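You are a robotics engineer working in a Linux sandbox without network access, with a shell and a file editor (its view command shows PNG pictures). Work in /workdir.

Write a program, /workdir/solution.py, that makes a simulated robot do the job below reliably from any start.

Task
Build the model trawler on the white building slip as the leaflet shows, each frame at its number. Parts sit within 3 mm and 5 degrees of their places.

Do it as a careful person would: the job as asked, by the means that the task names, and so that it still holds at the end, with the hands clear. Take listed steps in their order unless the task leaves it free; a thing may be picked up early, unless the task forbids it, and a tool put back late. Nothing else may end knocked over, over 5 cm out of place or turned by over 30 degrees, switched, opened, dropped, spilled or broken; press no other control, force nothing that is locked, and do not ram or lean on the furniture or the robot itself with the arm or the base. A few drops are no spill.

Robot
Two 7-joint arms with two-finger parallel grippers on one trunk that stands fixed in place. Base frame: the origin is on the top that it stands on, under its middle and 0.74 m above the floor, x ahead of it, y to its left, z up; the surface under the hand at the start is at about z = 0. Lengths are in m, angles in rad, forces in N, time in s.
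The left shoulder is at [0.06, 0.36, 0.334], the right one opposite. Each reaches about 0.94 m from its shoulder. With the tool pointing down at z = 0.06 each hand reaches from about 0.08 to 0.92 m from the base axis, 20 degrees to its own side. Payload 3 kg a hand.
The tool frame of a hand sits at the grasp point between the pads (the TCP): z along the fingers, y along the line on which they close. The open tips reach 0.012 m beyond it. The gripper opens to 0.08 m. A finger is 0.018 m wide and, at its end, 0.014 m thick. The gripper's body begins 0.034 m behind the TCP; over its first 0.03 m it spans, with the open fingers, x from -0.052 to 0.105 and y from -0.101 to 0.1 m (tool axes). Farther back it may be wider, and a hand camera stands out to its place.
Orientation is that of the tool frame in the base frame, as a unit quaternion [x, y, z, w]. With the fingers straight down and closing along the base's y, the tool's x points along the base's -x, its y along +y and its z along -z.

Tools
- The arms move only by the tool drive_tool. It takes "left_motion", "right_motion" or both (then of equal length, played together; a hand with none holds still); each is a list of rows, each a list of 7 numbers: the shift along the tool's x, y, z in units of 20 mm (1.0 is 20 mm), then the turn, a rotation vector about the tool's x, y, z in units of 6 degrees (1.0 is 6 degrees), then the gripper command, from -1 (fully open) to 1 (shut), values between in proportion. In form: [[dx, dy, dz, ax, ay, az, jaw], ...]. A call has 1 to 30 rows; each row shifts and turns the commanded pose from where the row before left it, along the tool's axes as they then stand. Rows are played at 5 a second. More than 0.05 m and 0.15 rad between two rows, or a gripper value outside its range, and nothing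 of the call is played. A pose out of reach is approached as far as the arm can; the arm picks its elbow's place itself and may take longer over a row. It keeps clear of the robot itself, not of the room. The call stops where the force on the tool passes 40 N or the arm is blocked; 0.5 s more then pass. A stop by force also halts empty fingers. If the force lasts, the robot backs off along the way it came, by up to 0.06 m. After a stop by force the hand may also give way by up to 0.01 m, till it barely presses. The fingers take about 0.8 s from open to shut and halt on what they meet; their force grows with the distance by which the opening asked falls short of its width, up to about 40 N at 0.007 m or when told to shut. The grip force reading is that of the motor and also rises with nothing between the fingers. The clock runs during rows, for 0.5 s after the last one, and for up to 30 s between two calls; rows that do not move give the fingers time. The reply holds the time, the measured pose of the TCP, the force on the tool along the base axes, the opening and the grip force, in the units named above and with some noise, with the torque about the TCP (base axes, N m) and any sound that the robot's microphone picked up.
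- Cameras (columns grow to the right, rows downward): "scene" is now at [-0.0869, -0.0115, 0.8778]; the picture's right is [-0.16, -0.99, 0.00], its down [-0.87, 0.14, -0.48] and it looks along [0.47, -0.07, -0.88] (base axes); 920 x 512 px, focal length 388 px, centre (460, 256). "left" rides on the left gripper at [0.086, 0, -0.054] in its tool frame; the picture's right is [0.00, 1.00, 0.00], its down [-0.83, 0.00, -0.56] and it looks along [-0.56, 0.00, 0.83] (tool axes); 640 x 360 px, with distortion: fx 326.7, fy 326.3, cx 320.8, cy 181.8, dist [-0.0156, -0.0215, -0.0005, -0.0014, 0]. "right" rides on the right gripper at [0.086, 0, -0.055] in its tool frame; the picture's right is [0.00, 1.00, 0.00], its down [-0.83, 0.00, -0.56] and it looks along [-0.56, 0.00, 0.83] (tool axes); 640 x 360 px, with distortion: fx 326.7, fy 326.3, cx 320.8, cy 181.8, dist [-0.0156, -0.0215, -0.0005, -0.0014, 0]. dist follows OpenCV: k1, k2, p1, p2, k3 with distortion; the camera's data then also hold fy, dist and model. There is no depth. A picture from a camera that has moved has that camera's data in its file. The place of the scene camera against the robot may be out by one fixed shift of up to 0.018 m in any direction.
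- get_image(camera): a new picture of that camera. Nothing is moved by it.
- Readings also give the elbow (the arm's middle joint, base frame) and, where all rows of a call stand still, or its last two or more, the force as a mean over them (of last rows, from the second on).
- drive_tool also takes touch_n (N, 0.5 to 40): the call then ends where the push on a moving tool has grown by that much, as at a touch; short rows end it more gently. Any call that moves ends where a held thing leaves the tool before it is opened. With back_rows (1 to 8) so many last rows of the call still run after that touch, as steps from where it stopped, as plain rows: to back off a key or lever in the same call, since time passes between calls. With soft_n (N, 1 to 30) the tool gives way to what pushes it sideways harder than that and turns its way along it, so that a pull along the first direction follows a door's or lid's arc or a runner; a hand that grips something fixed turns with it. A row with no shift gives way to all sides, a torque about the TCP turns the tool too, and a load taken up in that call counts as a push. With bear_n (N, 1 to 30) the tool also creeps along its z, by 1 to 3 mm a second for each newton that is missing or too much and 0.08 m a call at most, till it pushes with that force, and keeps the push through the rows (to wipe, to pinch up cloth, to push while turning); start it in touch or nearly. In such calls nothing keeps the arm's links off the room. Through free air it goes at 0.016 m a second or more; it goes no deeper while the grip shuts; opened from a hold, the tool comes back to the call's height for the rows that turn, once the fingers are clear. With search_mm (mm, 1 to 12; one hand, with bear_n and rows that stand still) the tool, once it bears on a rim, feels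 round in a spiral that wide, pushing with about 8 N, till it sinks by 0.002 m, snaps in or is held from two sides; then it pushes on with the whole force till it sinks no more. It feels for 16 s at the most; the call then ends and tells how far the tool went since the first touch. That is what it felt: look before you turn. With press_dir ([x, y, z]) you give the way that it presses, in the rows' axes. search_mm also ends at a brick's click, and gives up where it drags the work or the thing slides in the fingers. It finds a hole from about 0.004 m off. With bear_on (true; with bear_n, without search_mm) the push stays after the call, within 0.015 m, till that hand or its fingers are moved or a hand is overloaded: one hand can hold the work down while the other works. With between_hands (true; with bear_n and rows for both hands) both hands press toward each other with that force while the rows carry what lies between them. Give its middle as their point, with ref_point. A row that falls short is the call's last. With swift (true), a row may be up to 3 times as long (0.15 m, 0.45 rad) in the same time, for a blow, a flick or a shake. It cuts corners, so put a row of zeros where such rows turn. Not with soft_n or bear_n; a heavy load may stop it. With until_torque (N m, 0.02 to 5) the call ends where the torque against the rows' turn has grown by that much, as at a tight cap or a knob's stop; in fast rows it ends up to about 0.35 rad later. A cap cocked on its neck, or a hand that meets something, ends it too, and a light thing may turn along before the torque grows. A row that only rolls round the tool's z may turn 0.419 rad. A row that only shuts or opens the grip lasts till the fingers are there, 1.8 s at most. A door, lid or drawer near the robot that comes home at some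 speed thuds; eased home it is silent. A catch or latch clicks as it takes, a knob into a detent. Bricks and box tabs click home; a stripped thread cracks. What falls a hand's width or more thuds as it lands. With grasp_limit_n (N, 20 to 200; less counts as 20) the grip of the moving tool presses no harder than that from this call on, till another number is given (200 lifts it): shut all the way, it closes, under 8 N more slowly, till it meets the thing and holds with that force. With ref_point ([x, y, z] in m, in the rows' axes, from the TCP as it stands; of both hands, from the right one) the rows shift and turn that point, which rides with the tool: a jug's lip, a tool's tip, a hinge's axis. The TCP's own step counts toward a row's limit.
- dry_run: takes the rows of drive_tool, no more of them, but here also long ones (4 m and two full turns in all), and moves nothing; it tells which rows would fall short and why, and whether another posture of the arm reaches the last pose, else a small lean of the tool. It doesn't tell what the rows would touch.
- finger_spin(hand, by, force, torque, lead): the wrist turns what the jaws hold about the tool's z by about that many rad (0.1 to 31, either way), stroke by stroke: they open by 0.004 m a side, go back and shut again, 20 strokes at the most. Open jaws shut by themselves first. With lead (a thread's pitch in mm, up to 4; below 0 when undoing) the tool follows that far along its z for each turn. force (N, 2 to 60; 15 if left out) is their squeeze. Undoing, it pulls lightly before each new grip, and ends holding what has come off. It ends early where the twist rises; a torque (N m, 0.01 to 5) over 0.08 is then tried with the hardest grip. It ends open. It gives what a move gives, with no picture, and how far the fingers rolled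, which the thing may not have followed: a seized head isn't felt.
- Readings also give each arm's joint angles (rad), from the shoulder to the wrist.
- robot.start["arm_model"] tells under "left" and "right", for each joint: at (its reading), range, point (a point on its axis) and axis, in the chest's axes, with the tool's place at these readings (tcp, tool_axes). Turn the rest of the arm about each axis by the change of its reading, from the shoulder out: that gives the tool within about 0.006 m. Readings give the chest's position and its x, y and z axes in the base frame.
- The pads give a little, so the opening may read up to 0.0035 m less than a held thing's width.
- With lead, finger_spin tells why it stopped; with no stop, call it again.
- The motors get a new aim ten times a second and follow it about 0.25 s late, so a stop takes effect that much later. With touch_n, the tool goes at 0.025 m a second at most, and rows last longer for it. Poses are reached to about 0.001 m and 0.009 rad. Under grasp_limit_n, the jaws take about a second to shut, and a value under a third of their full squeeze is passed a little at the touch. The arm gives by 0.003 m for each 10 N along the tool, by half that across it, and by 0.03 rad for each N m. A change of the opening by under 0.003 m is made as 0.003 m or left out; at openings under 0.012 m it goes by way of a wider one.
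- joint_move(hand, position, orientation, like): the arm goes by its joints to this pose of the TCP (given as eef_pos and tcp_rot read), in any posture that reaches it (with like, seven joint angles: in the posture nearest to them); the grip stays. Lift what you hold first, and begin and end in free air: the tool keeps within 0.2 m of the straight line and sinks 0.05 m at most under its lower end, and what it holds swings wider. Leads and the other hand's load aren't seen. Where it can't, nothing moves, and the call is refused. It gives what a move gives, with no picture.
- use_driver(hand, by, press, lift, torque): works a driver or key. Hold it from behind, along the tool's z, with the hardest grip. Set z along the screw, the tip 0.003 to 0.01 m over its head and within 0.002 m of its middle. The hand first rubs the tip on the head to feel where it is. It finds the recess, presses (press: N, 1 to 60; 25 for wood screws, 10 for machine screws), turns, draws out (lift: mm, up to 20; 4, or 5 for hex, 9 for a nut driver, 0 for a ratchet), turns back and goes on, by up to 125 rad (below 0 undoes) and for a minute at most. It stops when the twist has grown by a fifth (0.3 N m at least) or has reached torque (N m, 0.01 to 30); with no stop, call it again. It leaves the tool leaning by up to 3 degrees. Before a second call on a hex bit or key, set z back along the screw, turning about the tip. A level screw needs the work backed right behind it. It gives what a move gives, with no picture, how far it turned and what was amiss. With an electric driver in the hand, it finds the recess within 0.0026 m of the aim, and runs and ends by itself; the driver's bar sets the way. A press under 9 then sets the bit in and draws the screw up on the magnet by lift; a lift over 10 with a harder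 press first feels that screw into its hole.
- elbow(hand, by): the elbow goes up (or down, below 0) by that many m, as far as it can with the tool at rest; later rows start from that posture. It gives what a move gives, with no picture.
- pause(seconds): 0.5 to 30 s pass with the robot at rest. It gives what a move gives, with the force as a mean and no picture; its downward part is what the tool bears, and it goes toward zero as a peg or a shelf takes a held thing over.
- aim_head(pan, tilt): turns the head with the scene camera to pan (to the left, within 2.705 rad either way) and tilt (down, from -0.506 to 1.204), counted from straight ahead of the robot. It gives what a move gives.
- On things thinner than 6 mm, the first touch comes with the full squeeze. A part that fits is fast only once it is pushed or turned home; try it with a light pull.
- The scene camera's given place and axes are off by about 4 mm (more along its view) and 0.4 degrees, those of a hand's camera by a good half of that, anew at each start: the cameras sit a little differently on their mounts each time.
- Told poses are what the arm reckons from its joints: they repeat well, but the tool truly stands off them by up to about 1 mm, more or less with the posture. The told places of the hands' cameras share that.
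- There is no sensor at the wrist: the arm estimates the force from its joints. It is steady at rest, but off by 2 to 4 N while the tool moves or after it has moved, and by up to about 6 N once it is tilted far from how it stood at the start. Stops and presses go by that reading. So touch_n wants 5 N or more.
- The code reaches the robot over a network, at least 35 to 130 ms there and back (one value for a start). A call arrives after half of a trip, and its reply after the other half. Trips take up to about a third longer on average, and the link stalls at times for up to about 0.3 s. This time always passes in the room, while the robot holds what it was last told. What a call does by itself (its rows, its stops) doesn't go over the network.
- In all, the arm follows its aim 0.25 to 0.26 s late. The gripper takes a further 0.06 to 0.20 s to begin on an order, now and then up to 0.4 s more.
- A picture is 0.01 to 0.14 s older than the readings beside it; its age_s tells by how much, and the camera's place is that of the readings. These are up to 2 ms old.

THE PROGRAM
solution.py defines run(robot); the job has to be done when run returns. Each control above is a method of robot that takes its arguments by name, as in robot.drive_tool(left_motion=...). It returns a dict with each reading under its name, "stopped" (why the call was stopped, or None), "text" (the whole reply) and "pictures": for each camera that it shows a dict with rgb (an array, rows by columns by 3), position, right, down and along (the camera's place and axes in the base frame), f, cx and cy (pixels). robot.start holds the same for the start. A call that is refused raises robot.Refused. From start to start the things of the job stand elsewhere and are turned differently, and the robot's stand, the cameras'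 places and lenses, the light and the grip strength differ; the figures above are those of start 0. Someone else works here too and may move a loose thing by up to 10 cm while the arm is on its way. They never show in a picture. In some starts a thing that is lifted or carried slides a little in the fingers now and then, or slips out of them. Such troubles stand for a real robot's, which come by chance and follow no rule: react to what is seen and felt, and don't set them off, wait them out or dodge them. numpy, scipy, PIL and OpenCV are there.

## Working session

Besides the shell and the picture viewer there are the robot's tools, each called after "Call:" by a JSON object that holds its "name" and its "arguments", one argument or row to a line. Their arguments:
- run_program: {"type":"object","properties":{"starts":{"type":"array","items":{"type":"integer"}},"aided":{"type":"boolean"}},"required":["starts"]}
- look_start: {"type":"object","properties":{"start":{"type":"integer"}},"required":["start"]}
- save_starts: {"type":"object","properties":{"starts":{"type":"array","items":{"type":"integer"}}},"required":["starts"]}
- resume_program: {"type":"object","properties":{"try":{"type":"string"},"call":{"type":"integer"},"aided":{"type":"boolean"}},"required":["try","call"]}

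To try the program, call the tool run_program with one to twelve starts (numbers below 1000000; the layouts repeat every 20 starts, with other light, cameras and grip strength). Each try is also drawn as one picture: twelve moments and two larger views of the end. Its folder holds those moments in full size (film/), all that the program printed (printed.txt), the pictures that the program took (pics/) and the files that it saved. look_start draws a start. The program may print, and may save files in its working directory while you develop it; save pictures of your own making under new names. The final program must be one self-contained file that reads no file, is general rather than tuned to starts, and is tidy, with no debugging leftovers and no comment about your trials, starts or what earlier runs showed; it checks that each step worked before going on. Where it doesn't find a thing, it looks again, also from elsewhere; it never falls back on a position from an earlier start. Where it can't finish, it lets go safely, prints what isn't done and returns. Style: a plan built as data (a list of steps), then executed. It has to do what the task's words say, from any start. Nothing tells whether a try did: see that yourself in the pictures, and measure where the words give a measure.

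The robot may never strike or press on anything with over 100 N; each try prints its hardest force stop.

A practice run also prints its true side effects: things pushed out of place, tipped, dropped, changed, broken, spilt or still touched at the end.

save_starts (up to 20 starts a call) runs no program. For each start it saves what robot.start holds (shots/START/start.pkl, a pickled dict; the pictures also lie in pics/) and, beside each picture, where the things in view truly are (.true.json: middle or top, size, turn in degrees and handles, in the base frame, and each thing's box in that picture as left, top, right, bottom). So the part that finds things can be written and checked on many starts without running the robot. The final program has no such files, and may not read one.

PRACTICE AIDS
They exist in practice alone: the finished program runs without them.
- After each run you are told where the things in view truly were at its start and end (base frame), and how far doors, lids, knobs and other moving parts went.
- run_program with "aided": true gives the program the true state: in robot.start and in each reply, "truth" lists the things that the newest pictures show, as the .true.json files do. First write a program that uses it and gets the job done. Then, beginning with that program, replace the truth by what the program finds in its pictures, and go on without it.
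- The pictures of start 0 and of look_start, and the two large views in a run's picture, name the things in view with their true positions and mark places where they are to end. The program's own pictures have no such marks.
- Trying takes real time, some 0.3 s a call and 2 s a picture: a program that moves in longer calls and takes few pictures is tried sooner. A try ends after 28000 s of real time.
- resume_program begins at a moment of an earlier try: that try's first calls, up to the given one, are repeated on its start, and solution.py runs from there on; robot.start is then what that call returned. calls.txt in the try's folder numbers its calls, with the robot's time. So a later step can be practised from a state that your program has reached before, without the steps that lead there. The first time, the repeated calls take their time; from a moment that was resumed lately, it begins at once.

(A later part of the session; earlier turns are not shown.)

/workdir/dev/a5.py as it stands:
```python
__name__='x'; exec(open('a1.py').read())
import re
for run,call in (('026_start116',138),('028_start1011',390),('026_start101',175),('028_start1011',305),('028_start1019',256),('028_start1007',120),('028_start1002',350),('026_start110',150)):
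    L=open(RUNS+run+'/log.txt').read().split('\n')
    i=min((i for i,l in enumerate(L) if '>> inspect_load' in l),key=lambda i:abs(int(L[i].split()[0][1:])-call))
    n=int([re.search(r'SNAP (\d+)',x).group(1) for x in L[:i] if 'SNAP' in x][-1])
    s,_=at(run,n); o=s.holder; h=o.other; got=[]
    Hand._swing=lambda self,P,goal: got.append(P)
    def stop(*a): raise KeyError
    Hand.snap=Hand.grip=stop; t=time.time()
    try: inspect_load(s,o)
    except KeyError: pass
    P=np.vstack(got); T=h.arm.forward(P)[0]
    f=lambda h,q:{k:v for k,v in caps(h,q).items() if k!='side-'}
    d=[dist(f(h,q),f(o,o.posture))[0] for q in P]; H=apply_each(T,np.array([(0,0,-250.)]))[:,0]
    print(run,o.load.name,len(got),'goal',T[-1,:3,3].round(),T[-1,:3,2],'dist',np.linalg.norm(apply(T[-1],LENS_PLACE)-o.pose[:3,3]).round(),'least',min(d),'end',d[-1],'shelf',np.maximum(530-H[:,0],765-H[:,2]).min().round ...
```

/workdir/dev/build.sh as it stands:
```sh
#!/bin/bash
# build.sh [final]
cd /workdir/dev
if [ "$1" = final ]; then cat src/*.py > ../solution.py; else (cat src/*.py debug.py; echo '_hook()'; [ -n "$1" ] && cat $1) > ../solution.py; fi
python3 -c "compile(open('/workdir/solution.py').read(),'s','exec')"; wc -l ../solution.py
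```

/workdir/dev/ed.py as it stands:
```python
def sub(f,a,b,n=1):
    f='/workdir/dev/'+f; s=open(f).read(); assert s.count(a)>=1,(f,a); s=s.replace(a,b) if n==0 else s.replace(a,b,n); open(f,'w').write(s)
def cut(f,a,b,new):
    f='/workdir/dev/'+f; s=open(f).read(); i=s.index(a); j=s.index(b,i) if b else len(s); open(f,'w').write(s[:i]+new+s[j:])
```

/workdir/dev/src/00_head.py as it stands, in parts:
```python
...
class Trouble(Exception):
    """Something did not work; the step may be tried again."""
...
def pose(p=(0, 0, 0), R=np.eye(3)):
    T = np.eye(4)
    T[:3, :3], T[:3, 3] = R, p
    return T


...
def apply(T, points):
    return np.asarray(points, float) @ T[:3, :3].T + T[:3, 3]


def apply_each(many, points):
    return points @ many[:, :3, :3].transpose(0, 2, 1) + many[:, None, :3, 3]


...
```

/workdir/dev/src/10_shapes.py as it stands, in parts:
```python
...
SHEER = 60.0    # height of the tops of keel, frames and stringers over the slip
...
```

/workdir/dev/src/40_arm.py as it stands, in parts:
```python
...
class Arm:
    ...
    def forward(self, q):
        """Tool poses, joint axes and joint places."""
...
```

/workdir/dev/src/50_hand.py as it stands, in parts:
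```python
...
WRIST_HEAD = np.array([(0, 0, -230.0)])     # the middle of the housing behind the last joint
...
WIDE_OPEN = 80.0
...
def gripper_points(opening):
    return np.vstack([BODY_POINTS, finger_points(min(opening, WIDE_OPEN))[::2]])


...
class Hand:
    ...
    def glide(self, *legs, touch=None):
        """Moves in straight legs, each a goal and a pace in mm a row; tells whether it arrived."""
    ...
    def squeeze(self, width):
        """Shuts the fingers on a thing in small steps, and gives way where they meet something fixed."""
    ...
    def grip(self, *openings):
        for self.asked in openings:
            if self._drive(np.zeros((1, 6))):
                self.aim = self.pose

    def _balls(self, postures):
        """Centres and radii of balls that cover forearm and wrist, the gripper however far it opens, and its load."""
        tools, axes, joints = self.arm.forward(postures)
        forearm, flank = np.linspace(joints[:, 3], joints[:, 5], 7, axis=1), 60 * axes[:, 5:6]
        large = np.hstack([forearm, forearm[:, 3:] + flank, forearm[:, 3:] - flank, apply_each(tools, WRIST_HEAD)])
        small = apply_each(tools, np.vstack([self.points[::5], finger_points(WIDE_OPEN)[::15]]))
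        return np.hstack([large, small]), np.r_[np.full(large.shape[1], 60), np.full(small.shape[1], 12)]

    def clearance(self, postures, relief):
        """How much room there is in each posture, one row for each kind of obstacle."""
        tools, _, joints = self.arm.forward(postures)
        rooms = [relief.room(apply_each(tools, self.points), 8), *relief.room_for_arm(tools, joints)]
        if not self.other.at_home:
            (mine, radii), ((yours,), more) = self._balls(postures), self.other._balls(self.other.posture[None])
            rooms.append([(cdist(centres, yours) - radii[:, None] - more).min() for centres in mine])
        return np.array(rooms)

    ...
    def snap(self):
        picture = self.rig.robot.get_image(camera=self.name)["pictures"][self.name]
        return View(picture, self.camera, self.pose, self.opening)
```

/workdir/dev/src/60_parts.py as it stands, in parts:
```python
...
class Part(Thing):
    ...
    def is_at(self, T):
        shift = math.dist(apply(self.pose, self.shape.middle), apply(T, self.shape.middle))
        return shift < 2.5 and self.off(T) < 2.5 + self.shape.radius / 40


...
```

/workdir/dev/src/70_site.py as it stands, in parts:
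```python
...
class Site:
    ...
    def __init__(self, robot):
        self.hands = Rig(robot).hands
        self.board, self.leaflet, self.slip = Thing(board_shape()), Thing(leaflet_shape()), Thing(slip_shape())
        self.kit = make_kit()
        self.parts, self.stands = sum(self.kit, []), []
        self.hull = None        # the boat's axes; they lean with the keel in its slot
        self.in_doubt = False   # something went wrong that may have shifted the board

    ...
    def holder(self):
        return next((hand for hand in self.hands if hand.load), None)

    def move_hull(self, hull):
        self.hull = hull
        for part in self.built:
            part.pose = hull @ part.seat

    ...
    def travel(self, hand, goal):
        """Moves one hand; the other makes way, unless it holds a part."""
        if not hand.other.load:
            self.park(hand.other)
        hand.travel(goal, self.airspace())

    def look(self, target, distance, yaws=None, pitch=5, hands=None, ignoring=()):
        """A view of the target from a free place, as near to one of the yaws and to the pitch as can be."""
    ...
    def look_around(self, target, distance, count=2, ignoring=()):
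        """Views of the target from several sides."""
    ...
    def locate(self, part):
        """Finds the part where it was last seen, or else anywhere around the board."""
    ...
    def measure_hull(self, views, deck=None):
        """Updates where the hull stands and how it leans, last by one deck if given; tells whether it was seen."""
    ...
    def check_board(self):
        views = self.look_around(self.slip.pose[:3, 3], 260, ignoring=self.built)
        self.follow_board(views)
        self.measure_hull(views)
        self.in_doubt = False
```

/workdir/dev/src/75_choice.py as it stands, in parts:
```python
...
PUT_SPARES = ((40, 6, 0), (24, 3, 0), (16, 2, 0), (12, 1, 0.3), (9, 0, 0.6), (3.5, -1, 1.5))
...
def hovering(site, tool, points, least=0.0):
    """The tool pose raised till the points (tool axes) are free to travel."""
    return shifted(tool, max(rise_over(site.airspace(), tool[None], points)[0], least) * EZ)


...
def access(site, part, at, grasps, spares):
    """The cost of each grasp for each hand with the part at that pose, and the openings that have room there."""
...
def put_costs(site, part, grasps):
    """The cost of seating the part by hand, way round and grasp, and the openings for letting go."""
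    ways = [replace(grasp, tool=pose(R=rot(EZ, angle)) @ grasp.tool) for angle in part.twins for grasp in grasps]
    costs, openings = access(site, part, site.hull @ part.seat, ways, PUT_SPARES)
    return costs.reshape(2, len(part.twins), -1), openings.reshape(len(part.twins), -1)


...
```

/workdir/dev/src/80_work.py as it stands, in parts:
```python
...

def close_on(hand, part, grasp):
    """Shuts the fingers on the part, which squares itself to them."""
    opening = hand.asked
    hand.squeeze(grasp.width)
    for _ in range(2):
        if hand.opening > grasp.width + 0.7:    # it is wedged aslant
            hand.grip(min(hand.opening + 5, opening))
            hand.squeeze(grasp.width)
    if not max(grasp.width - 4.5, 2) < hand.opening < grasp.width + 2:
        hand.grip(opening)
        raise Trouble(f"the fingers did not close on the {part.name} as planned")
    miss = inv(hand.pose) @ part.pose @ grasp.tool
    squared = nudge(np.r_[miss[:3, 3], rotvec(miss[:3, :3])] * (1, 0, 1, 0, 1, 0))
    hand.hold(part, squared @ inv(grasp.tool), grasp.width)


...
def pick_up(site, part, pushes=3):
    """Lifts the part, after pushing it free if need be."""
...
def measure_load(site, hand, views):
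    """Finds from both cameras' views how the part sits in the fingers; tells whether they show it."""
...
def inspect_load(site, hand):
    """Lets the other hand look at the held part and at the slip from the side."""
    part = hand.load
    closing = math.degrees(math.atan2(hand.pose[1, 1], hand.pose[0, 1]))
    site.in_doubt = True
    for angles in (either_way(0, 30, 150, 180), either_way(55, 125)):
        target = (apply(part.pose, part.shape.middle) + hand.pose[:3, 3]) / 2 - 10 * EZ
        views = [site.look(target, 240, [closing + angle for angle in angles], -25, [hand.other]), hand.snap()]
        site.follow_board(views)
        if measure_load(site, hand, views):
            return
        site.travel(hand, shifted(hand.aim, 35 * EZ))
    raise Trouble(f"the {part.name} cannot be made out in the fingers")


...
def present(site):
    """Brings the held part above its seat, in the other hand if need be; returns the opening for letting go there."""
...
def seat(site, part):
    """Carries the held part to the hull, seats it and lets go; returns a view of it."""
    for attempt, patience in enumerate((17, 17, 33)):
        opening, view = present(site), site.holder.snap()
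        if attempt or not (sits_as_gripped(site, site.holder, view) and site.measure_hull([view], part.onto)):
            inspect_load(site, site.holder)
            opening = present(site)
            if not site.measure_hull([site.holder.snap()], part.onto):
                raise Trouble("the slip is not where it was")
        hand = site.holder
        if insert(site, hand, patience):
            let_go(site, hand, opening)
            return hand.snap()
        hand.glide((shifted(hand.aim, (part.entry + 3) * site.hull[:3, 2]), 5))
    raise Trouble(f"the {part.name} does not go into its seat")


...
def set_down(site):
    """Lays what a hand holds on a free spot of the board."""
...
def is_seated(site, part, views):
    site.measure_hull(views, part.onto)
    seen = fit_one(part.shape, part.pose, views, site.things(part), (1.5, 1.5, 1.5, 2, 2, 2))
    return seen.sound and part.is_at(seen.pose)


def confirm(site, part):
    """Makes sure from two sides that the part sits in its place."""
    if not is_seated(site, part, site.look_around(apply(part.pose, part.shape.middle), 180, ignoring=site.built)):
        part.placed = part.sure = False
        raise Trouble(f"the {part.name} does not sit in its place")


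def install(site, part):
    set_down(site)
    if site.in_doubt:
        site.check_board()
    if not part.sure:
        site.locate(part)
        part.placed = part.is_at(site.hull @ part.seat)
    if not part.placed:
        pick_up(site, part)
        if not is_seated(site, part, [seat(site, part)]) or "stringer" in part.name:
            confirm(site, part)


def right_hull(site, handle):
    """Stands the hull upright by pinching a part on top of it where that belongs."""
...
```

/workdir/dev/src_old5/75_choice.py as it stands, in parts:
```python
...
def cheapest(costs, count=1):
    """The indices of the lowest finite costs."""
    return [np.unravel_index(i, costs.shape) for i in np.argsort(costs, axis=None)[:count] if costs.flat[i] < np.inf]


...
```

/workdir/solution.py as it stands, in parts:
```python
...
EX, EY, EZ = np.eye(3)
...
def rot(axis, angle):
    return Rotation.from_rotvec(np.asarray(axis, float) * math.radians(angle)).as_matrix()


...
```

```bash
cd /workdir/dev && export OMP_NUM_THREADS=1 && python3 - <<'EOF'
from ed import *
W='src/80_work.py'
sub(W,'''    """Lets the other hand look at the held part and at the slip from the side."""''','''    """Lets the other hand look at the held part from the side; tells whether it saw the hull, too."""''')
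sub(W,'site.look(target, 240, [closing','site.look(target, 270, [closing')
sub(W,'''        if measure_load(site, hand, views):
            return
''','''        if measure_load(site, hand, views):
            return site.measure_hull(views, part.onto)
''')
sub(W,'''            inspect_load(site, site.holder)
            opening = present(site)
            if not site.measure_hull([site.holder.snap()], part.onto):
''','''            seen = inspect_load(site, site.holder)
            opening = present(site)
            if not (site.measure_hull([site.holder.snap()], part.onto) or seen):
''')
cut(W,'def install(site, part):',None,'''def right_hull(site):
    """Pinches the wheelhouse and takes it a little past upright, since the hull follows with some play."""
    handle = site.wheelhouse
    grasps = [grasp for grasp in handle.grasps if abs(grasp.tool[1, 1]) > 0.99]
    costs, openings = access(site, handle, handle.pose, grasps, PUT_SPARES[1:3])
    for h, i in cheapest(costs + [grasp.cost for grasp in grasps]):
        hand, grasp = site.hands[h], grasps[i]
        site.travel(hand, hovering(site, handle.pose @ grasp.tool, hand.points, 40))
        hand.grip(openings[i])
        if hand.glide((handle.pose @ grasp.tool, 4), touch=7):
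            hand.squeeze(grasp.width)
            site.overshoot = site.overshoot / 2 - math.copysign(0.7, site.lean)
            site.move_hull(site.upright)
            hand.glide((site.hull @ pose(R=rot(EX, site.overshoot)) @ handle.seat @ grasp.tool, 1))
            hand.grip(grasp.width + 4, openings[i])
        hand.glide((hovering(site, hand.aim, hand.points, 40), 8))


def view_upright(site):
    """Views of the boat from three sides, once the keel stands upright in its slot."""
    for _ in range(4):
        views = site.look_around(apply(site.hull, (0, 0, SHEER)), 240, 3, ignoring=site.built)
        site.measure_hull(views)
        if abs(site.lean) < MOST_LEAN or not site.wheelhouse.placed:
            return views
        right_hull(site)
    raise Trouble("the hull keeps leaning")


def install(site, part):
    set_down(site)
    if site.in_doubt:
        site.check_board()
    if site.wheelhouse.placed and abs(site.lean) > 2 * MOST_LEAN:
        view_upright(site)
    if not part.sure:
        site.locate(part)
        part.placed = part.is_at(site.hull @ part.seat)
    if not part.placed:
        pick_up(site, part)
        if not is_seated(site, part, [seat(site, part)]) or "stringer" in part.name:
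            confirm(site, part)


def inspect_boat(site):
    """Checks that the hull stands upright and that the parts on its decks are in place, and mends what is not."""
    on_deck = [part for part in site.parts if part.onto]
    for part in on_deck:
        if not part.placed:
            install(site, part)
    views = view_upright(site)
    for part in on_deck:
        if not is_seated(site, part, views):
            confirm(site, part)


''')
sub(W,'\n\ndef close_on','MOST_LEAN = 0.75    # keeps the topmost parts within 2 mm of their places\n\n\ndef close_on')
S='src/70_site.py'
sub(S,'''        self.hull = None        # the boat's axes; they lean with the keel in its slot
''','''        self.wheelhouse = next(part for part in self.parts if part.name == "wheelhouse")
        self.hull = None        # the boat's axes; they lean with the keel in its slot
        self.overshoot = 0.0    # the lean to which the hull was last taken to stand it upright
''')
sub('src/75_choice.py','''    return costs.reshape(2, len(part.twins), -1)''','''    if part.onto:   # held across the hull, a part that slides in the fingers cannot tip it
        costs += [0.8 * abs(way.tool[0, 1]) for way in ways]
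    return costs.reshape(2, len(part.twins), -1)''')
EOF
sed -n 1,12p src/80_work.py; python3 a5.py | cut -c1-150; cat fake.py | head -50
```

```text
# ------------------------------------------------------- picking and placing

# Sideways offsets at which a part is offered to its seat, in rings around the aim.
OFFERS = [(0, 0)] + circle(0, 0, 0.7, 6) + circle(0, 0, 1.4, 10) + circle(0, 0, 2.1, 16)
MOST_LEAN = 0.75    # keeps the topmost parts within 2 mm of their places


def close_on(hand, part, grasp):
    """Shuts the fingers on the part, which squares itself to them."""
    opening = hand.asked
    hand.squeeze(grasp.width)
    for _ in range(2):
026_start116 frame 4 2 goal [497. 173. 316.] [-0.3  -0.3  -0.91] dist 323.0 least (106, 'fing', 'hand') end (106, 'fing', 'hand') shelf 128.0 0.7s
028_start1011 aft deck 3 goal [449.  69. 258.] [-0.3   0.3  -0.91] dist 262.0 least (43, 'fing', 'hand') end (43, 'fing', 'hand') shelf 107.0 0.5s
026_start101 frame 5 2 goal [499.  83. 316.] [-0.3  -0.3  -0.91] dist 323.0 least (105, 'fing', 'hand') end (105, 'fing', 'hand') shelf 128.0 0.7s
028_start1011 aft deck 3 goal [539. 228. 320.] [-0.41 -0.11 -0.91] dist 326.0 least (107, 'fing', 'hand') end (107, 'fing', 'hand') shelf 97.0 2.7s
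028_start1019 starboard stringer 2 goal [ 430. -183.  239.] [-0.3   0.3  -0.91] dist 263.0 least (45, 'fing', 'hand') end (45, 'fing', 'hand') shelf 1
028_start1007 frame 3 2 goal [498.  -3. 323.] [-0.3   0.3  -0.91] dist 323.0 least (104, 'fing', 'hand') end (104, 'fing', 'hand') shelf 128.0 0.7s
028_start1002 wheelhouse 2 goal [519. 245. 312.] [-0.37 -0.21 -0.91] dist 329.0 least (78, 'fing', 'l7') end (101, 'fing', 'hand') shelf 110.0 0.8s
026_start110 frame 3 2 goal [500.  -4. 323.] [-0.3   0.3  -0.91] dist 323.0 least (104, 'fing', 'hand') end (104, 'fing', 'hand') shelf 127.0 0.8s
"""kinematic stand-in for the robot: pictures are drawn from the models; checks code paths and planning only"""
from dv import *
exec(open('/workdir/dev/debug.py').read().replace("_G=globals()","import dv; _G=vars(dv)"))
class Fake:
    class Refused(Exception): pass
    def __init__(s,n,tweak=None):
        st=s.start=pickle.load(open(f'/workdir/shots/{n}/start.pkl','rb')); s.st={k:v for k,v in st.items() if k!='pictures'}
        tr={t['name']:t for c in('scene','right','left') for t in json.load(open(f'/workdir/shots/{n}/pics/000_{c}.true.json'))['things'] if t['centre'][2]<0.3}
        yc=round(tr['plywood keel']['centre'][1]*100+1.75)*10; P=nominal(pose((357.35,yc,26),BOAT)); w=tr.get('trawler wheelhouse',dict(centre=(0.4,yc/1000-0.35,0.029),yaw=20,tilt=0))
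        R=rot(EZ,w['yaw'])@rot(EY,-w['tilt']) if w['tilt']>45 else rot(EY if w['centre'][0]>0.545 else EX,w['tilt'])@rot(EZ,w['yaw']); P['wh']=Thing(wheelhouse_shape(),pose(np.array(w['centre'])*1000-2*R[:,2],R))
        s.P=P; s.fixed=list(stands(P).values())+[Thing(board_shape(),shifted(P['slip'].pose,(0,-10,-16))),Thing(leaflet_shape(),pose((tr['leaflet']['centre'][0]*1000-96,tr['leaflet']['centre'][1]*1000,0),rot(EY,28)))]
        if tweak: tweak(P)
        s.arm={h:Arm(st['arm_model'][h],pose((0,0,334.1))) for h in('left','right')}; s.held={}
        s.T={h:pose(np.array(st[h+'_eef_pos'])*1000,Rotation.from_quat(st[h+'_tcp_rot']).as_matrix()) for h in s.arm}
        c=[np.mean(p[:2],0).tolist()+[(p[3]+2*p[4])/3] for p in PAINTS.values()]+[[0,0,-0.45]]; c=np.array(c); l=np.c_[c[:,0],0*c[:,0],c[:,1]]
        s.col=220*np.exp(l-l.mean(1,keepdims=True)+c[:,2:])
    def _set(s,h,T,q):
        s.T[h]=T; s.st=dict(s.st); s.st.update({h+'_eef_pos':T[:3,3]/1000,h+'_tcp_rot':Rotation.from_matrix(T[:3,:3]).as_quat(),h+'_joint angles':q,'stopped':None})
        if h in s.held: s.held[h][0].pose=T@s.held[h][1]
        return s.st
    def joint_move(s,hand,position,orientation,like):
        s.st['time_s']+=0.8+np.abs(np.array(like)-s.st[hand+'_joint angles']).max()/0.75
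        return s._set(hand,pose(np.array(position)*1000,Rotation.from_quat(orientation).as_matrix()),like)
    def pause(s,seconds): return s.st
    def drive_tool(s,**k):
        h='left' if 'left_motion' in k else 'right'; T=s.T[h]; rows=k[h+'_motion']; assert len(rows)<=30; s.st['time_s']+=0.5+0.2*len(rows)
        for r in rows: assert np.linalg.norm(r[:3])<2.5 and np.linalg.norm(r[3:6])<1.43 and abs(r[6])<=1; T=T@nudge(np.array(r[:6])*[20,20,20,6,6,6])
        w=(1-r[6])*40; stop=None
        if 'touch_n' in k:
            ground=10*(abs(T[1,3]-s.P['slip'].pose[1,3]+10)<380 and abs(T[0,3]-357)<180); lack=ground-apply(T,finger_points(20))[:,2].min()
            if h in s.held:
                t,H,_=s.held[h]; key=next(a for a,b in s.P.items() if b is t); Q=T@H
                lack={'s0':81,'s1':81,'wh':121,'mast':152}.get(key,86)-Q[2,3] if (np.abs(Q-s.P['slip'].pose)[:2,3]<(45,170)).all() else ground-apply(Q,t.shape.outline)[:,2].min()
            if lack>0: T=shifted(T,lack*EZ); stop='touch'
        if w<s.st[h+'_width']*1000-1 and h not in s.held:
            for t in s.P.values():
                p=apply(inv(T)@t.pose,np.vstack([(lambda g:g[lies_on(g,c,n)])(grid_over(c,n,900)) for c,n,_ in t.shape.faces if np.linalg.norm(area_vector(c))>1])) if np.linalg.norm(t.pose[:3,3]-T[:3,3])<t.shape.radius+30 else np.zeros((0,3))
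                p=p[(abs(p[:,0])<9)&(abs(p[:,2]-3)<9)&(abs(p[:,1])<s.st[h+'_width']*500+4)]
                if len(p) and np.ptp(p[:,1])>w: s.held[h]=(t,inv(T)@t.pose,np.ptp(p[:,1]))
        if h in s.held and w>s.held[h][2]:
            t=s.held.pop(h)[0]
            if t in (s.P['s0'],s.P['s1']) and 80<t.pose[2,3]<95: t.pose[2,3]=81
        s.st[h+'_width']=(s.held[h][2] if h in s.held else w)/1000
        q,c=s.arm[h].solve(T,np.array(s.st[h+'_joint angles']))
        if not np.isfinite(c[0]): print('ROWS OUT OF REACH',h,T[:3,3])
        s._set(h,T,q[0]); s.st['stopped']=stop; return s.st
    def get_image(s,camera):
        C=s.T[camera]@pose(LENS_PLACE,np.c_[EY,np.cross(LENS_AXIS,EY),LENS_AXIS]); L=Lens(C,(980.,980.),(961,541),(1920,1080))
        L.fingers=[Thing(FINGER,s.T[h]@pose(R=rot(EZ,t))@pose((0,s.st[h+'_width']*500,0))) for t in(0,180) for h in s.T]
        th=list(s.P.values())+s.fixed; n,p,f=L.render(th); N=np.vstack([EZ]+[t.shape.table[2]@t.pose[:3,:3].T for t in L.fingers+th])
```

```bash
cd /workdir/dev && python3 - <<'EOF'
from PIL import Image
import glob
W=Image.new('RGB',(1280,360))
f=sorted(glob.glob('/workdir/runs/028_start1019/film/*.png'))
for i,k in enumerate((1,3,4,5,7,8,9,10)): W.paste(Image.open(f[k]).resize((320,180)),(320*(i%4),180*(i//4)))
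W.save('/workdir/dev/a.png')
EOF
```

```text
(no output)
```

View /workdir/dev/a.png

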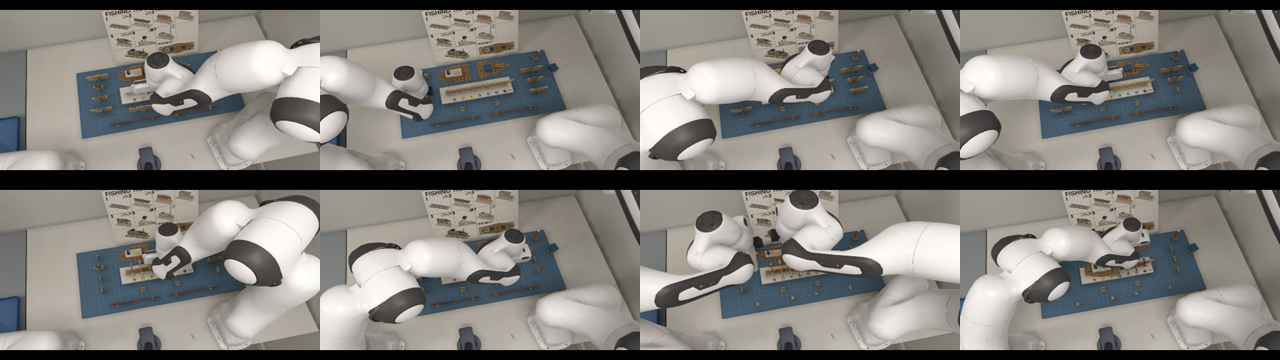

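```bash
cd /workdir/dev && export OMP_NUM_THREADS=1 && python3 - <<'EOF'
from ed import *
cut('src/50_hand.py','    def _balls(self','    def clearance','''    def _balls(self, postures):
        """Centres and radii of balls that cover forearm, wrist and gripper, with its load or opened wide."""
        tools, axes, joints = self.arm.forward(postures)
        forearm = np.linspace(joints[:, 3], joints[:, 5], 7, axis=1)
        inner_bulge = forearm[:, 3:] - 70 * self.side * axes[:, 5:6]
        large = np.hstack([forearm, inner_bulge, apply_each(tools, WRIST_HEAD)])
        small = apply_each(tools, (self.points if self.load else gripper_points(WIDE_OPEN))[::5])
        return np.hstack([large, small]), np.r_[np.full(large.shape[1], 60), np.full(small.shape[1], 10)]

''')
sub('a5.py',"if k!='side-'}","if k!='side'+'-+'[h.side>0]}")
EOF
python3 a5.py | cut -c1-150; (time python3 fake.py 7) 2>&1 | tail -8 | cut -c1-200
```

```text
026_start116 frame 4 2 goal [456. 132. 281.] [-0.3  -0.3  -0.91] dist 255.0 least (38, 'fing', 'hand') end (38, 'fing', 'hand') shelf 100.0 0.4s
028_start1011 aft deck 3 goal [449.  69. 258.] [-0.3   0.3  -0.91] dist 262.0 least (43, 'fing', 'hand') end (43, 'fing', 'hand') shelf 107.0 0.5s
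026_start101 frame 5 2 goal [458.  42. 281.] [-0.3  -0.3  -0.91] dist 255.0 least (37, 'fing', 'hand') end (37, 'fing', 'hand') shelf 102.0 0.4s
028_start1011 aft deck 3 goal [470. 245. 286.] [-0.37 -0.21 -0.91] dist 256.0 least (50, 'fing', 'hand') end (50, 'fing', 'hand') shelf 104.0 2.1s
028_start1019 starboard stringer 2 goal [ 430. -183.  239.] [-0.3   0.3  -0.91] dist 263.0 least (45, 'fing', 'hand') end (45, 'fing', 'hand') shelf 1
028_start1007 frame 3 2 goal [498.  -3. 323.] [-0.3   0.3  -0.91] dist 323.0 least (104, 'fing', 'hand') end (104, 'fing', 'hand') shelf 128.0 0.7s
028_start1002 wheelhouse 2 goal [519. 245. 312.] [-0.37 -0.21 -0.91] dist 329.0 least (78, 'fing', 'l7') end (101, 'fing', 'hand') shelf 110.0 0.7s
026_start110 frame 3 2 goal [500.  -4. 323.] [-0.3   0.3  -0.91] dist 323.0 least (104, 'fing', 'hand') end (104, 'fing', 'hand') shelf 127.0 0.7s
The trawler is built.
86.84444832801819 462.7738208448076

real	1m27.291s
user	1m26.020s
sys	0m1.437s
```

```bash
cd /workdir/dev && sed -i 's/site.look(target, 270, /site.look(target, 280, /' src/80_work.py && ./build.sh
```

```text
2424 ../solution.py
```

Call:
{"name": "run_program", "arguments": {
  "starts": [1007,1011,1019,1014,205,208,210,212,213,215,216,217],
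  "aided": true
}}

```text
start 1007: the program ran to its end; ended at 720 s after 409 calls; force stops 0; side effects: none; picture: runs/033_start1007/film.png
truly, at the start (base frame, m): plywood keel middle [0.269, 0.082, 0.044], turned -90.0 degrees; hull frame middle [0.357, 0.36, 0.042], turned 0.0 degrees; hull frame middle [0.297, -0.18, 0.038], turned 0.0 degrees; hull frame middle [0.477, 0.36, 0.036], turned 0.0 degrees; hull frame middle [0.417, -0.18, 0.036], turned 0.0 degrees; hull frame middle [0.297, 0.36, 0.036], turned 0.0 degrees; hull frame middle [0.357, -0.18, 0.036], turned 0.0 degrees; hull frame middle [0.417, 0.36, 0.037], turned 0.0 degrees; brown stringer middle [0.217, 0.225, 0.02], turned -90.0 degrees; brown stringer middle [0.217, -0.045, 0.02], turned -90.0 degrees; aft deck middle [0.475, 0.19, 0.031], turned -90.0 degrees; fore deck middle [0.475, -0.009, 0.02], turned -90.0 degrees; trawler wheelhouse middle [0.474, -0.275, 0.029], turned 158.0 degrees; trawler mast middle [0.487, -0.225, 0.055], turned -90.0 degrees; leaflet middle [0.642, 0.09, 0.133], turned -90.0 degrees; building slip middle [0.357, 0.1, 0.023], turned -90.0 degrees
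truly, at the end (base frame, m): plywood keel middle [0.357, 0.083, 0.06], turned -90.0 degrees; hull frame middle [0.357, 0.21, 0.068], turned -90.0 degrees; hull frame middle [0.357, 0.17, 0.064], turned 90.0 degrees; hull frame middle [0.357, 0.13, 0.062], turned -90.0 degrees; hull frame middle [0.357, 0.09, 0.062], turned -90.0 degrees; hull frame middle [0.357, 0.051, 0.062], turned -90.0 degrees; hull frame middle [0.357, 0.01, 0.062], turned -90.0 degrees; hull frame middle [0.357, -0.029, 0.063], turned -90.0 degrees; aft deck middle [0.357, 0.167, 0.107], turned -90.0 degrees; fore deck middle [0.357, 0.006, 0.096], turned -90.0 degrees; trawler wheelhouse middle [0.356, 0.149, 0.123], turned -90.0 degrees; trawler mast middle [0.357, -0.012, 0.134], turned 162.0 degrees
The trawler is built.

start 1011: the program ran to its end; ended at 696 s after 426 calls; force stops 0; side effects: none; picture: runs/033_start1011/film.png
truly, at the start (base frame, m): plywood keel middle [0.269, 0.082, 0.044], turned -90.0 degrees; hull frame middle [0.357, 0.36, 0.042], turned 0.0 degrees; hull frame middle [0.297, -0.18, 0.038], turned 0.0 degrees; hull frame middle [0.477, 0.36, 0.036], turned 0.0 degrees; hull frame middle [0.417, -0.18, 0.036], turned 0.0 degrees; hull frame middle [0.297, 0.36, 0.036], turned 0.0 degrees; hull frame middle [0.357, -0.18, 0.036], turned 0.0 degrees; hull frame middle [0.417, 0.36, 0.037], turned 0.0 degrees; brown stringer middle [0.217, 0.225, 0.02], turned -90.0 degrees; brown stringer middle [0.217, -0.045, 0.02], turned -90.0 degrees; aft deck middle [0.475, 0.19, 0.031], turned -90.0 degrees; fore deck middle [0.475, -0.009, 0.02], turned -90.0 degrees; trawler wheelhouse middle [0.51, -0.305, 0.025], turned -107.0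 degrees; trawler mast middle [0.487, -0.225, 0.055], turned -90.0 degrees; leaflet middle [0.649, 0.097, 0.133], turned -90.0 degrees; building slip middle [0.357, 0.1, 0.023], turned -90.0 degrees
truly, at the end (base frame, m): plywood keel middle [0.357, 0.083, 0.06], turned -90.0 degrees; hull frame middle [0.357, 0.21, 0.068], turned -90.0 degrees; hull frame middle [0.356, 0.17, 0.064], turned 90.0 degrees; hull frame middle [0.357, 0.13, 0.062], turned -90.0 degrees; hull frame middle [0.357, 0.09, 0.062], turned 90.0 degrees; hull frame middle [0.356, 0.05, 0.062], turned 90.0 degrees; hull frame middle [0.356, 0.01, 0.062], turned 90.0 degrees; hull frame middle [0.356, -0.03, 0.063], turned -90.0 degrees; aft deck middle [0.357, 0.167, 0.107], turned -90.0 degrees; fore deck middle [0.356, 0.006, 0.096], turned -90.0 degrees; trawler wheelhouse middle [0.357, 0.15, 0.123], turned -90.0 degrees; trawler mast middle [0.356, -0.013, 0.134], turned 36.0 degrees
The trawler is built.

start 1019: the program ran to its end; ended at 698 s after 414 calls; force stops 0; side effects: none; picture: runs/033_start1019/film.png
truly, at the start (base frame, m): plywood keel middle [0.269, -0.117, 0.044], turned -90.0 degrees; hull frame middle [0.357, 0.16, 0.042], turned 0.0 degrees; hull frame middle [0.297, -0.38, 0.038], turned 0.0 degrees; hull frame middle [0.477, 0.16, 0.036], turned 0.0 degrees; hull frame middle [0.417, -0.38, 0.036], turned 0.0 degrees; hull frame middle [0.297, 0.16, 0.036], turned 0.0 degrees; hull frame middle [0.357, -0.38, 0.036], turned 0.0 degrees; hull frame middle [0.417, 0.16, 0.037], turned 0.0 degrees; brown stringer middle [0.217, 0.025, 0.02], turned -90.0 degrees; brown stringer middle [0.217, -0.245, 0.02], turned -90.0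 degrees; aft deck middle [0.475, -0.01, 0.031], turned -90.0 degrees; fore deck middle [0.475, -0.209, 0.02], turned -90.0 degrees; trawler wheelhouse middle [0.405, -0.488, 0.029], turned 103.0 degrees; trawler mast middle [0.487, -0.425, 0.055], turned -90.0 degrees; leaflet middle [0.645, -0.146, 0.133], turned -89.0 degrees; building slip middle [0.357, -0.1, 0.023], turned -90.0 degrees
truly, at the end (base frame, m): plywood keel middle [0.357, -0.117, 0.06], turned -90.0 degrees; hull frame middle [0.357, -0.07, 0.062], turned -90.0 degrees; hull frame middle [0.357, -0.11, 0.062], turned -90.0 degrees; hull frame middle [0.357, -0.15, 0.062], turned -90.0 degrees; hull frame middle [0.357, -0.19, 0.062], turned 90.0 degrees; aft deck middle [0.357, -0.033, 0.107], turned -90.0 degrees; fore deck middle [0.357, -0.194, 0.096], turned -90.0 degrees; trawler wheelhouse middle [0.357, -0.05, 0.123], turned -90.0 degrees; trawler mast middle [0.357, -0.213, 0.134], turned 1.0 degrees
seat the frame 3: the frame 3 slipped out of the fingers
The trawler is built.

start 1014: the program ran to its end; ended at 669 s after 396 calls; force stops 0; side effects: none; picture: runs/033_start1014/film.png
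truly, at the start (base frame, m): plywood keel middle [0.269, 0.032, 0.044], turned -90.0 degrees; hull frame middle [0.357, 0.31, 0.042], turned 0.0 degrees; hull frame middle [0.297, -0.23, 0.038], turned 0.0 degrees; hull frame middle [0.477, 0.31, 0.036], turned 0.0 degrees; hull frame middle [0.417, -0.23, 0.036], turned 0.0 degrees; hull frame middle [0.297, 0.31, 0.036], turned 0.0 degrees; hull frame middle [0.357, -0.23, 0.036], turned 0.0 degrees; hull frame middle [0.417, 0.31, 0.037], turned 0.0 degrees; brown stringer middle [0.217, 0.175, 0.02], turned -90.0 degrees; brown stringer middle [0.217, -0.095, 0.02], turned -90.0 degrees; aft deck middle [0.475, 0.14, 0.031], turned -90.0 degrees; fore deck middle [0.475, -0.059, 0.02], turned -90.0 degrees; trawler wheelhouse middle [0.556, -0.238, 0.025], turned 54.0 degrees; trawler mast middle [0.487, -0.275, 0.055], turned -90.0 degrees; leaflet middle [0.645, 0.048, 0.133], turned -91.0 degrees; building slip middle [0.357, 0.05, 0.023], turned -90.0 degrees
truly, at the end (base frame, m): plywood keel middle [0.356, 0.032, 0.06], turned -90.0 degrees; hull frame middle [0.356, 0.08, 0.062], turned -90.0 degrees; hull frame middle [0.356, 0.04, 0.062], turned 90.0 degrees; hull frame middle [0.356, 0.0, 0.062], turned 90.0 degrees; hull frame middle [0.356, -0.04, 0.062], turned -90.0 degrees; hull frame middle [0.356, -0.08, 0.063], turned 90.0 degrees; aft deck middle [0.355, 0.117, 0.107], turned -90.0 degrees; fore deck middle [0.356, -0.044, 0.096], turned -90.0 degrees; trawler wheelhouse middle [0.356, 0.099, 0.123], turned -90.0 degrees; trawler mast middle [0.355, -0.063, 0.134], turned -105.0 degrees
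The trawler is built.

start 205: the program ran to its end; ended at 710 s after 449 calls; force stops 0; side effects: none; picture: runs/033_start205/film.png
truly, at the start (base frame, m): plywood keel middle [0.269, 0.083, 0.044], turned -90.0 degrees; hull frame middle [0.357, 0.36, 0.042], turned 0.0 degrees; hull frame middle [0.297, -0.18, 0.038], turned 0.0 degrees; hull frame middle [0.477, 0.36, 0.036], turned 0.0 degrees; hull frame middle [0.417, -0.18, 0.036], turned 0.0 degrees; hull frame middle [0.297, 0.36, 0.036], turned 0.0 degrees; hull frame middle [0.357, -0.18, 0.036], turned 0.0 degrees; hull frame middle [0.417, 0.36, 0.037], turned 0.0 degrees; brown stringer middle [0.217, 0.225, 0.02], turned -90.0 degrees; brown stringer middle [0.217, -0.045, 0.02], turned -90.0 degrees; aft deck middle [0.475, 0.19, 0.031], turned -90.0 degrees; fore deck middle [0.475, -0.009, 0.02], turned -90.0 degrees; trawler wheelhouse middle [0.371, -0.287, 0.029], turned 54.0 degrees; trawler mast middle [0.487, -0.225, 0.055], turned -90.0 degrees; leaflet middle [0.644, 0.02, 0.133], turned -90.0 degrees; building slip middle [0.357, 0.1, 0.023], turned -90.0 degrees
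truly, at the end (base frame, m): plywood keel middle [0.357, 0.082, 0.06], turned -90.0 degrees; hull frame middle [0.356, 0.21, 0.068], turned -90.0 degrees; hull frame middle [0.356, 0.17, 0.064], turned 90.0 degrees; hull frame middle [0.356, 0.129, 0.062], turned -90.0 degrees; hull frame middle [0.356, 0.09, 0.062], turned 90.0 degrees; hull frame middle [0.356, 0.05, 0.062], turned 90.0 degrees; hull frame middle [0.356, 0.01, 0.062], turned 90.0 degrees; aft deck middle [0.356, 0.166, 0.107], turned -90.0 degrees; fore deck middle [0.356, 0.006, 0.096], turned -90.0 degrees; trawler wheelhouse middle [0.356, 0.149, 0.123], turned -90.0 degrees; trawler mast middle [0.356, -0.013, 0.134], turned 8.0 degrees
The trawler is built.

start 208: the program ran to its end; ended at 730 s after 418 calls; force stops 1, the hardest at 48 N; side effects: none; picture: runs/033_start208/film.png
truly, at the start (base frame, m): plywood keel middle [0.269, -0.018, 0.044], turned -90.0 degrees; hull frame middle [0.357, 0.26, 0.042], turned 0.0 degrees; hull frame middle [0.297, -0.28, 0.038], turned 0.0 degrees; hull frame middle [0.477, 0.26, 0.036], turned 0.0 degrees; hull frame middle [0.417, -0.28, 0.036], turned 0.0 degrees; hull frame middle [0.297, 0.26, 0.036], turned 0.0 degrees; hull frame middle [0.357, -0.28, 0.036], turned 0.0 degrees; hull frame middle [0.417, 0.26, 0.037], turned 0.0 degrees; brown stringer middle [0.217, 0.125, 0.02], turned -90.0 degrees; brown stringer middle [0.217, -0.145, 0.02], turned -90.0 degrees; aft deck middle [0.475, 0.09, 0.031], turned -90.0 degrees; fore deck middle [0.475, -0.109, 0.02], turned -90.0 degrees; trawler wheelhouse middle [0.461, -0.262, 0.029], turned -112.0 degrees; trawler mast middle [0.487, -0.325,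 0.055], turned -90.0 degrees; leaflet middle [0.642, -0.01, 0.133], turned -90.0 degrees; building slip middle [0.357, 0.0, 0.023], turned -90.0 degrees
truly, at the end (base frame, m): plywood keel middle [0.357, -0.017, 0.06], turned -90.0 degrees; hull frame middle [0.356, 0.11, 0.068], turned -89.0 degrees; hull frame middle [0.357, 0.07, 0.064], turned -90.0 degrees; hull frame middle [0.357, 0.03, 0.062], turned 90.0 degrees; hull frame middle [0.357, -0.01, 0.062], turned 90.0 degrees; hull frame middle [0.357, -0.05, 0.062], turned -90.0 degrees; hull frame middle [0.357, -0.09, 0.062], turned -90.0 degrees; hull frame middle [0.357, -0.13, 0.063], turned 90.0 degrees; brown stringer middle [0.378, 0.01, 0.081], turned -90.0 degrees; aft deck middle [0.357, 0.067, 0.107], turned -90.0 degrees; fore deck middle [0.357, -0.094, 0.096], turned -90.0 degrees; trawler wheelhouse middle [0.356, 0.05, 0.123], turned -90.0 degrees; trawler mast middle [0.357, -0.113, 0.134], turned -179.0 degrees
survey the table: the right hand did not arrive: stopped (right hand): the force on the tool passed its limit at 48 N (the readings are from after the stop); the commanded pose is now the measured one
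The trawler is built.

start 210: the program ran to its end; ended at 665 s after 392 calls; force stops 0; side effects: none; picture: runs/033_start210/film.png
truly, at the start (base frame, m): plywood keel middle [0.269, 0.082, 0.044], turned -90.0 degrees; hull frame middle [0.357, 0.36, 0.042], turned 0.0 degrees; hull frame middle [0.297, -0.18, 0.038], turned 0.0 degrees; hull frame middle [0.477, 0.36, 0.036], turned 0.0 degrees; hull frame middle [0.417, -0.18, 0.036], turned 0.0 degrees; hull frame middle [0.297, 0.36, 0.036], turned 0.0 degrees; hull frame middle [0.357, -0.18, 0.036], turned 0.0 degrees; hull frame middle [0.417, 0.36, 0.037], turned 0.0 degrees; brown stringer middle [0.217, 0.225, 0.02], turned -90.0 degrees; brown stringer middle [0.217, -0.045, 0.02], turned -90.0 degrees; aft deck middle [0.475, 0.19, 0.031], turned -90.0 degrees; fore deck middle [0.475, -0.009, 0.02], turned -90.0 degrees; trawler wheelhouse middle [0.48, -0.272, 0.029], turned 151.0 degrees; trawler mast middle [0.487, -0.225, 0.055], turned -90.0 degrees; leaflet middle [0.642, 0.09, 0.133], turned -90.0 degrees; building slip middle [0.357, 0.1, 0.023], turned -90.0 degrees
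truly, at the end (base frame, m): plywood keel middle [0.357, 0.083, 0.06], turned -90.0 degrees; hull frame middle [0.357, 0.21, 0.068], turned -90.0 degrees; hull frame middle [0.357, 0.17, 0.064], turned 90.0 degrees; hull frame middle [0.357, 0.13, 0.062], turned -90.0 degrees; hull frame middle [0.357, 0.091, 0.062], turned -90.0 degrees; hull frame middle [0.357, 0.05, 0.062], turned -90.0 degrees; hull frame middle [0.357, 0.01, 0.062], turned -90.0 degrees; hull frame middle [0.357, -0.029, 0.063], turned 90.0 degrees; brown stringer middle [0.378, 0.11, 0.081], turned -90.0 degrees; aft deck middle [0.357, 0.168, 0.107], turned -90.0 degrees; fore deck middle [0.356, 0.006, 0.096], turned -90.0 degrees; trawler wheelhouse middle [0.357, 0.15, 0.123], turned -90.0 degrees; trawler mast middle [0.357, -0.013, 0.134], turned 11.0 degrees
The trawler is built.

start 212: the program ran to its end; ended at 649 s after 394 calls; force stops 0; side effects: none; picture: runs/033_start212/film.png
truly, at the start (base frame, m): plywood keel middle [0.269, -0.017, 0.044], turned -90.0 degrees; hull frame middle [0.357, 0.26, 0.042], turned 0.0 degrees; hull frame middle [0.297, -0.28, 0.038], turned 0.0 degrees; hull frame middle [0.477, 0.26, 0.036], turned 0.0 degrees; hull frame middle [0.417, -0.28, 0.036], turned 0.0 degrees; hull frame middle [0.297, 0.26, 0.036], turned 0.0 degrees; hull frame middle [0.357, -0.28, 0.036], turned 0.0 degrees; hull frame middle [0.417, 0.26, 0.037], turned 0.0 degrees; brown stringer middle [0.217, 0.125, 0.02], turned -90.0 degrees; brown stringer middle [0.217, -0.145, 0.02], turned -90.0 degrees; aft deck middle [0.475, 0.09, 0.031], turned -90.0 degrees; fore deck middle [0.475, -0.109, 0.02], turned -90.0 degrees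; trawler wheelhouse middle [0.535, -0.348, 0.029], turned -2.0 degrees; trawler mast middle [0.487, -0.325, 0.055], turned -90.0 degrees; leaflet middle [0.642, -0.01, 0.133], turned -90.0 degrees; building slip middle [0.357, 0.0, 0.023], turned -90.0 degrees
truly, at the end (base frame, m): plywood keel middle [0.357, -0.017, 0.06], turned -90.0 degrees; hull frame middle [0.357, 0.031, 0.062], turned -90.0 degrees; hull frame middle [0.357, -0.009, 0.062], turned -90.0 degrees; hull frame middle [0.357, -0.05, 0.062], turned 90.0 degrees; hull frame middle [0.357, -0.089, 0.062], turned -90.0 degrees; aft deck middle [0.357, 0.068, 0.107], turned -90.0 degrees; fore deck middle [0.357, -0.094, 0.096], turned -90.0 degrees; trawler wheelhouse middle [0.357, 0.05, 0.123], turned -90.0 degrees; trawler mast middle [0.357, -0.112, 0.134], turned 173.0 degrees
The trawler is built.

start 213: the program ran to its end; ended at 1454 s after 950 calls; force stops 0; side effects: none; picture: runs/033_start213/film.png
truly, at the start (base frame, m): plywood keel middle [0.269, -0.117, 0.044], turned -90.0 degrees; hull frame middle [0.357, 0.16, 0.042], turned 0.0 degrees; hull frame middle [0.297, -0.38, 0.038], turned 0.0 degrees; hull frame middle [0.477, 0.16, 0.036], turned 0.0 degrees; hull frame middle [0.417, -0.38, 0.036], turned 0.0 degrees; hull frame middle [0.297, 0.16, 0.036], turned 0.0 degrees; hull frame middle [0.357, -0.38, 0.036], turned 0.0 degrees; hull frame middle [0.417, 0.16, 0.037], turned 0.0 degrees; brown stringer middle [0.217, 0.025, 0.02], turned -90.0 degrees; brown stringer middle [0.217, -0.245, 0.02], turned -90.0 degrees; aft deck middle [0.475, -0.01, 0.031], turned -90.0 degrees; fore deck middle [0.475, -0.209, 0.02], turned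 -90.0 degrees; trawler wheelhouse middle [0.477, -0.505, 0.025], turned 148.0 degrees; trawler mast middle [0.487, -0.425, 0.055], turned -90.0 degrees; leaflet middle [0.644, -0.068, 0.133], turned -89.0 degrees; building slip middle [0.357, -0.1, 0.023], turned -90.0 degrees
truly, at the end (base frame, m): plywood keel middle [0.357, -0.117, 0.06], turned -90.0 degrees; hull frame middle [0.357, -0.11, 0.062], turned -89.0 degrees; aft deck middle [0.357, -0.032, 0.107], turned -90.0 degrees; fore deck middle [0.356, -0.194, 0.096], turned -90.0 degrees; trawler wheelhouse middle [0.357, -0.05, 0.123], turned -90.0 degrees; trawler mast middle [0.356, -0.213, 0.134], turned 20.0 degrees
inspect the boat: the hull keeps leaning
inspect the boat: the hull keeps leaning
inspect the boat: the hull keeps leaning
inspect the boat: the hull keeps leaning
The trawler is built.

start 215: the program ran to its end; ended at 673 s after 388 calls; force stops 0; side effects: none; picture: runs/033_start215/film.png
truly, at the start (base frame, m): plywood keel middle [0.269, -0.067, 0.044], turned -90.0 degrees; hull frame middle [0.357, 0.21, 0.042], turned 0.0 degrees; hull frame middle [0.297, -0.33, 0.038], turned 0.0 degrees; hull frame middle [0.477, 0.21, 0.036], turned 0.0 degrees; hull frame middle [0.417, -0.33, 0.036], turned 0.0 degrees; hull frame middle [0.297, 0.21, 0.036], turned 0.0 degrees; hull frame middle [0.357, -0.33, 0.036], turned 0.0 degrees; hull frame middle [0.417, 0.21, 0.037], turned 0.0 degrees; brown stringer middle [0.217, 0.075, 0.02], turned -90.0 degrees; brown stringer middle [0.217, -0.195, 0.02], turned -90.0 degrees; aft deck middle [0.475, 0.04, 0.031], turned -90.0 degrees; fore deck middle [0.475, -0.159, 0.02], turned -90.0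 degrees; trawler wheelhouse middle [0.339, -0.421, 0.029], turned -76.0 degrees; trawler mast middle [0.487, -0.375, 0.055], turned -90.0 degrees; leaflet middle [0.642, -0.06, 0.133], turned -90.0 degrees; building slip middle [0.357, -0.05, 0.023], turned -90.0 degrees
truly, at the end (base frame, m): plywood keel middle [0.357, -0.068, 0.06], turned -90.0 degrees; hull frame middle [0.357, -0.02, 0.062], turned -90.0 degrees; hull frame middle [0.357, -0.06, 0.062], turned 90.0 degrees; hull frame middle [0.357, -0.1, 0.062], turned 91.0 degrees; hull frame middle [0.357, -0.14, 0.062], turned -90.0 degrees; hull frame middle [0.357, -0.18, 0.063], turned -90.0 degrees; aft deck middle [0.356, 0.017, 0.107], turned -90.0 degrees; fore deck middle [0.356, -0.145, 0.096], turned -90.0 degrees; trawler wheelhouse middle [0.356, 0.0, 0.123], turned -90.0 degrees; trawler mast middle [0.356, -0.163, 0.134], turned -134.0 degrees
The trawler is built.

start 216: the program ran to its end; ended at 724 s after 454 calls; force stops 0; side effects: none; picture: runs/033_start216/film.png
truly, at the start (base frame, m): plywood keel middle [0.269, 0.033, 0.044], turned -90.0 degrees; hull frame middle [0.357, 0.31, 0.042], turned 0.0 degrees; hull frame middle [0.297, -0.23, 0.038], turned 0.0 degrees; hull frame middle [0.477, 0.31, 0.036], turned 0.0 degrees; hull frame middle [0.417, -0.23, 0.036], turned 0.0 degrees; hull frame middle [0.297, 0.31, 0.036], turned 0.0 degrees; hull frame middle [0.357, -0.23, 0.036], turned 0.0 degrees; hull frame middle [0.417, 0.31, 0.037], turned 0.0 degrees; brown stringer middle [0.217, 0.175, 0.02], turned -90.0 degrees; brown stringer middle [0.217, -0.095, 0.02], turned -90.0 degrees; aft deck middle [0.475, 0.14, 0.031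], turned -90.0 degrees; fore deck middle [0.475, -0.059, 0.02], turned -90.0 degrees; trawler wheelhouse middle [0.536, -0.282, 0.029], turned -114.0 degrees; trawler mast middle [0.487, -0.275, 0.055], turned -90.0 degrees; leaflet middle [0.642, 0.04, 0.133], turned -90.0 degrees; building slip middle [0.357, 0.05, 0.023], turned -90.0 degrees
truly, at the end (base frame, m): plywood keel middle [0.356, 0.033, 0.06], turned -90.0 degrees; hull frame middle [0.356, 0.041, 0.062], turned -90.0 degrees; aft deck middle [0.356, 0.118, 0.107], turned -90.0 degrees; fore deck middle [0.356, -0.044, 0.096], turned -90.0 degrees; trawler wheelhouse middle [0.356, 0.1, 0.123], turned -90.0 degrees; trawler mast middle [0.356, -0.063, 0.134], turned 75.0 degrees
seat the mast: the mast does not sit in its place
The trawler is built.

start 217: the program ran to its end; ended at 855 s after 552 calls; force stops 0; side effects: none; picture: runs/033_start217/film.png
truly, at the start (base frame, m): plywood keel middle [0.269, 0.083, 0.044], turned -90.0 degrees; hull frame middle [0.357, 0.36, 0.042], turned 0.0 degrees; hull frame middle [0.297, -0.18, 0.038], turned 0.0 degrees; hull frame middle [0.477, 0.36, 0.036], turned 0.0 degrees; hull frame middle [0.417, -0.18, 0.036], turned 0.0 degrees; hull frame middle [0.297, 0.36, 0.036], turned 0.0 degrees; hull frame middle [0.357, -0.18, 0.036], turned 0.0 degrees; hull frame middle [0.417, 0.36, 0.037], turned 0.0 degrees; brown stringer middle [0.217, 0.225, 0.02], turned -90.0 degrees; brown stringer middle [0.217, -0.045, 0.02], turned -90.0 degrees; aft deck middle [0.475, 0.19, 0.031], turned -90.0 degrees; fore deck middle [0.475, -0.009, 0.02], turned -90.0 degrees; trawler wheelhouse middle [0.441, -0.286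, 0.029], turned -166.0 degrees; trawler mast middle [0.487, -0.225, 0.055], turned -90.0 degrees; leaflet middle [0.642, 0.09, 0.133], turned -90.0 degrees; building slip middle [0.357, 0.1, 0.023], turned -90.0 degrees
truly, at the end (base frame, m): plywood keel middle [0.356, 0.082, 0.06], turned -90.0 degrees; hull frame middle [0.356, 0.21, 0.068], turned -90.0 degrees; hull frame middle [0.356, 0.17, 0.064], turned 90.0 degrees; hull frame middle [0.356, 0.13, 0.062], turned -90.0 degrees; hull frame middle [0.356, 0.09, 0.062], turned 90.0 degrees; hull frame middle [0.356, 0.05, 0.062], turned 90.0 degrees; hull frame middle [0.356, 0.01, 0.062], turned 90.0 degrees; hull frame middle [0.356, -0.03, 0.063], turned -90.0 degrees; aft deck middle [0.356, 0.166, 0.107], turned -90.0 degrees; fore deck middle [0.356, 0.005, 0.096], turned -90.0 degrees; trawler wheelhouse middle [0.356, 0.148, 0.123], turned -90.0 degrees; trawler mast middle [0.356, -0.013, 0.134], turned -37.0 degrees
inspect the boat: the hull keeps leaning
The trawler is built.
```

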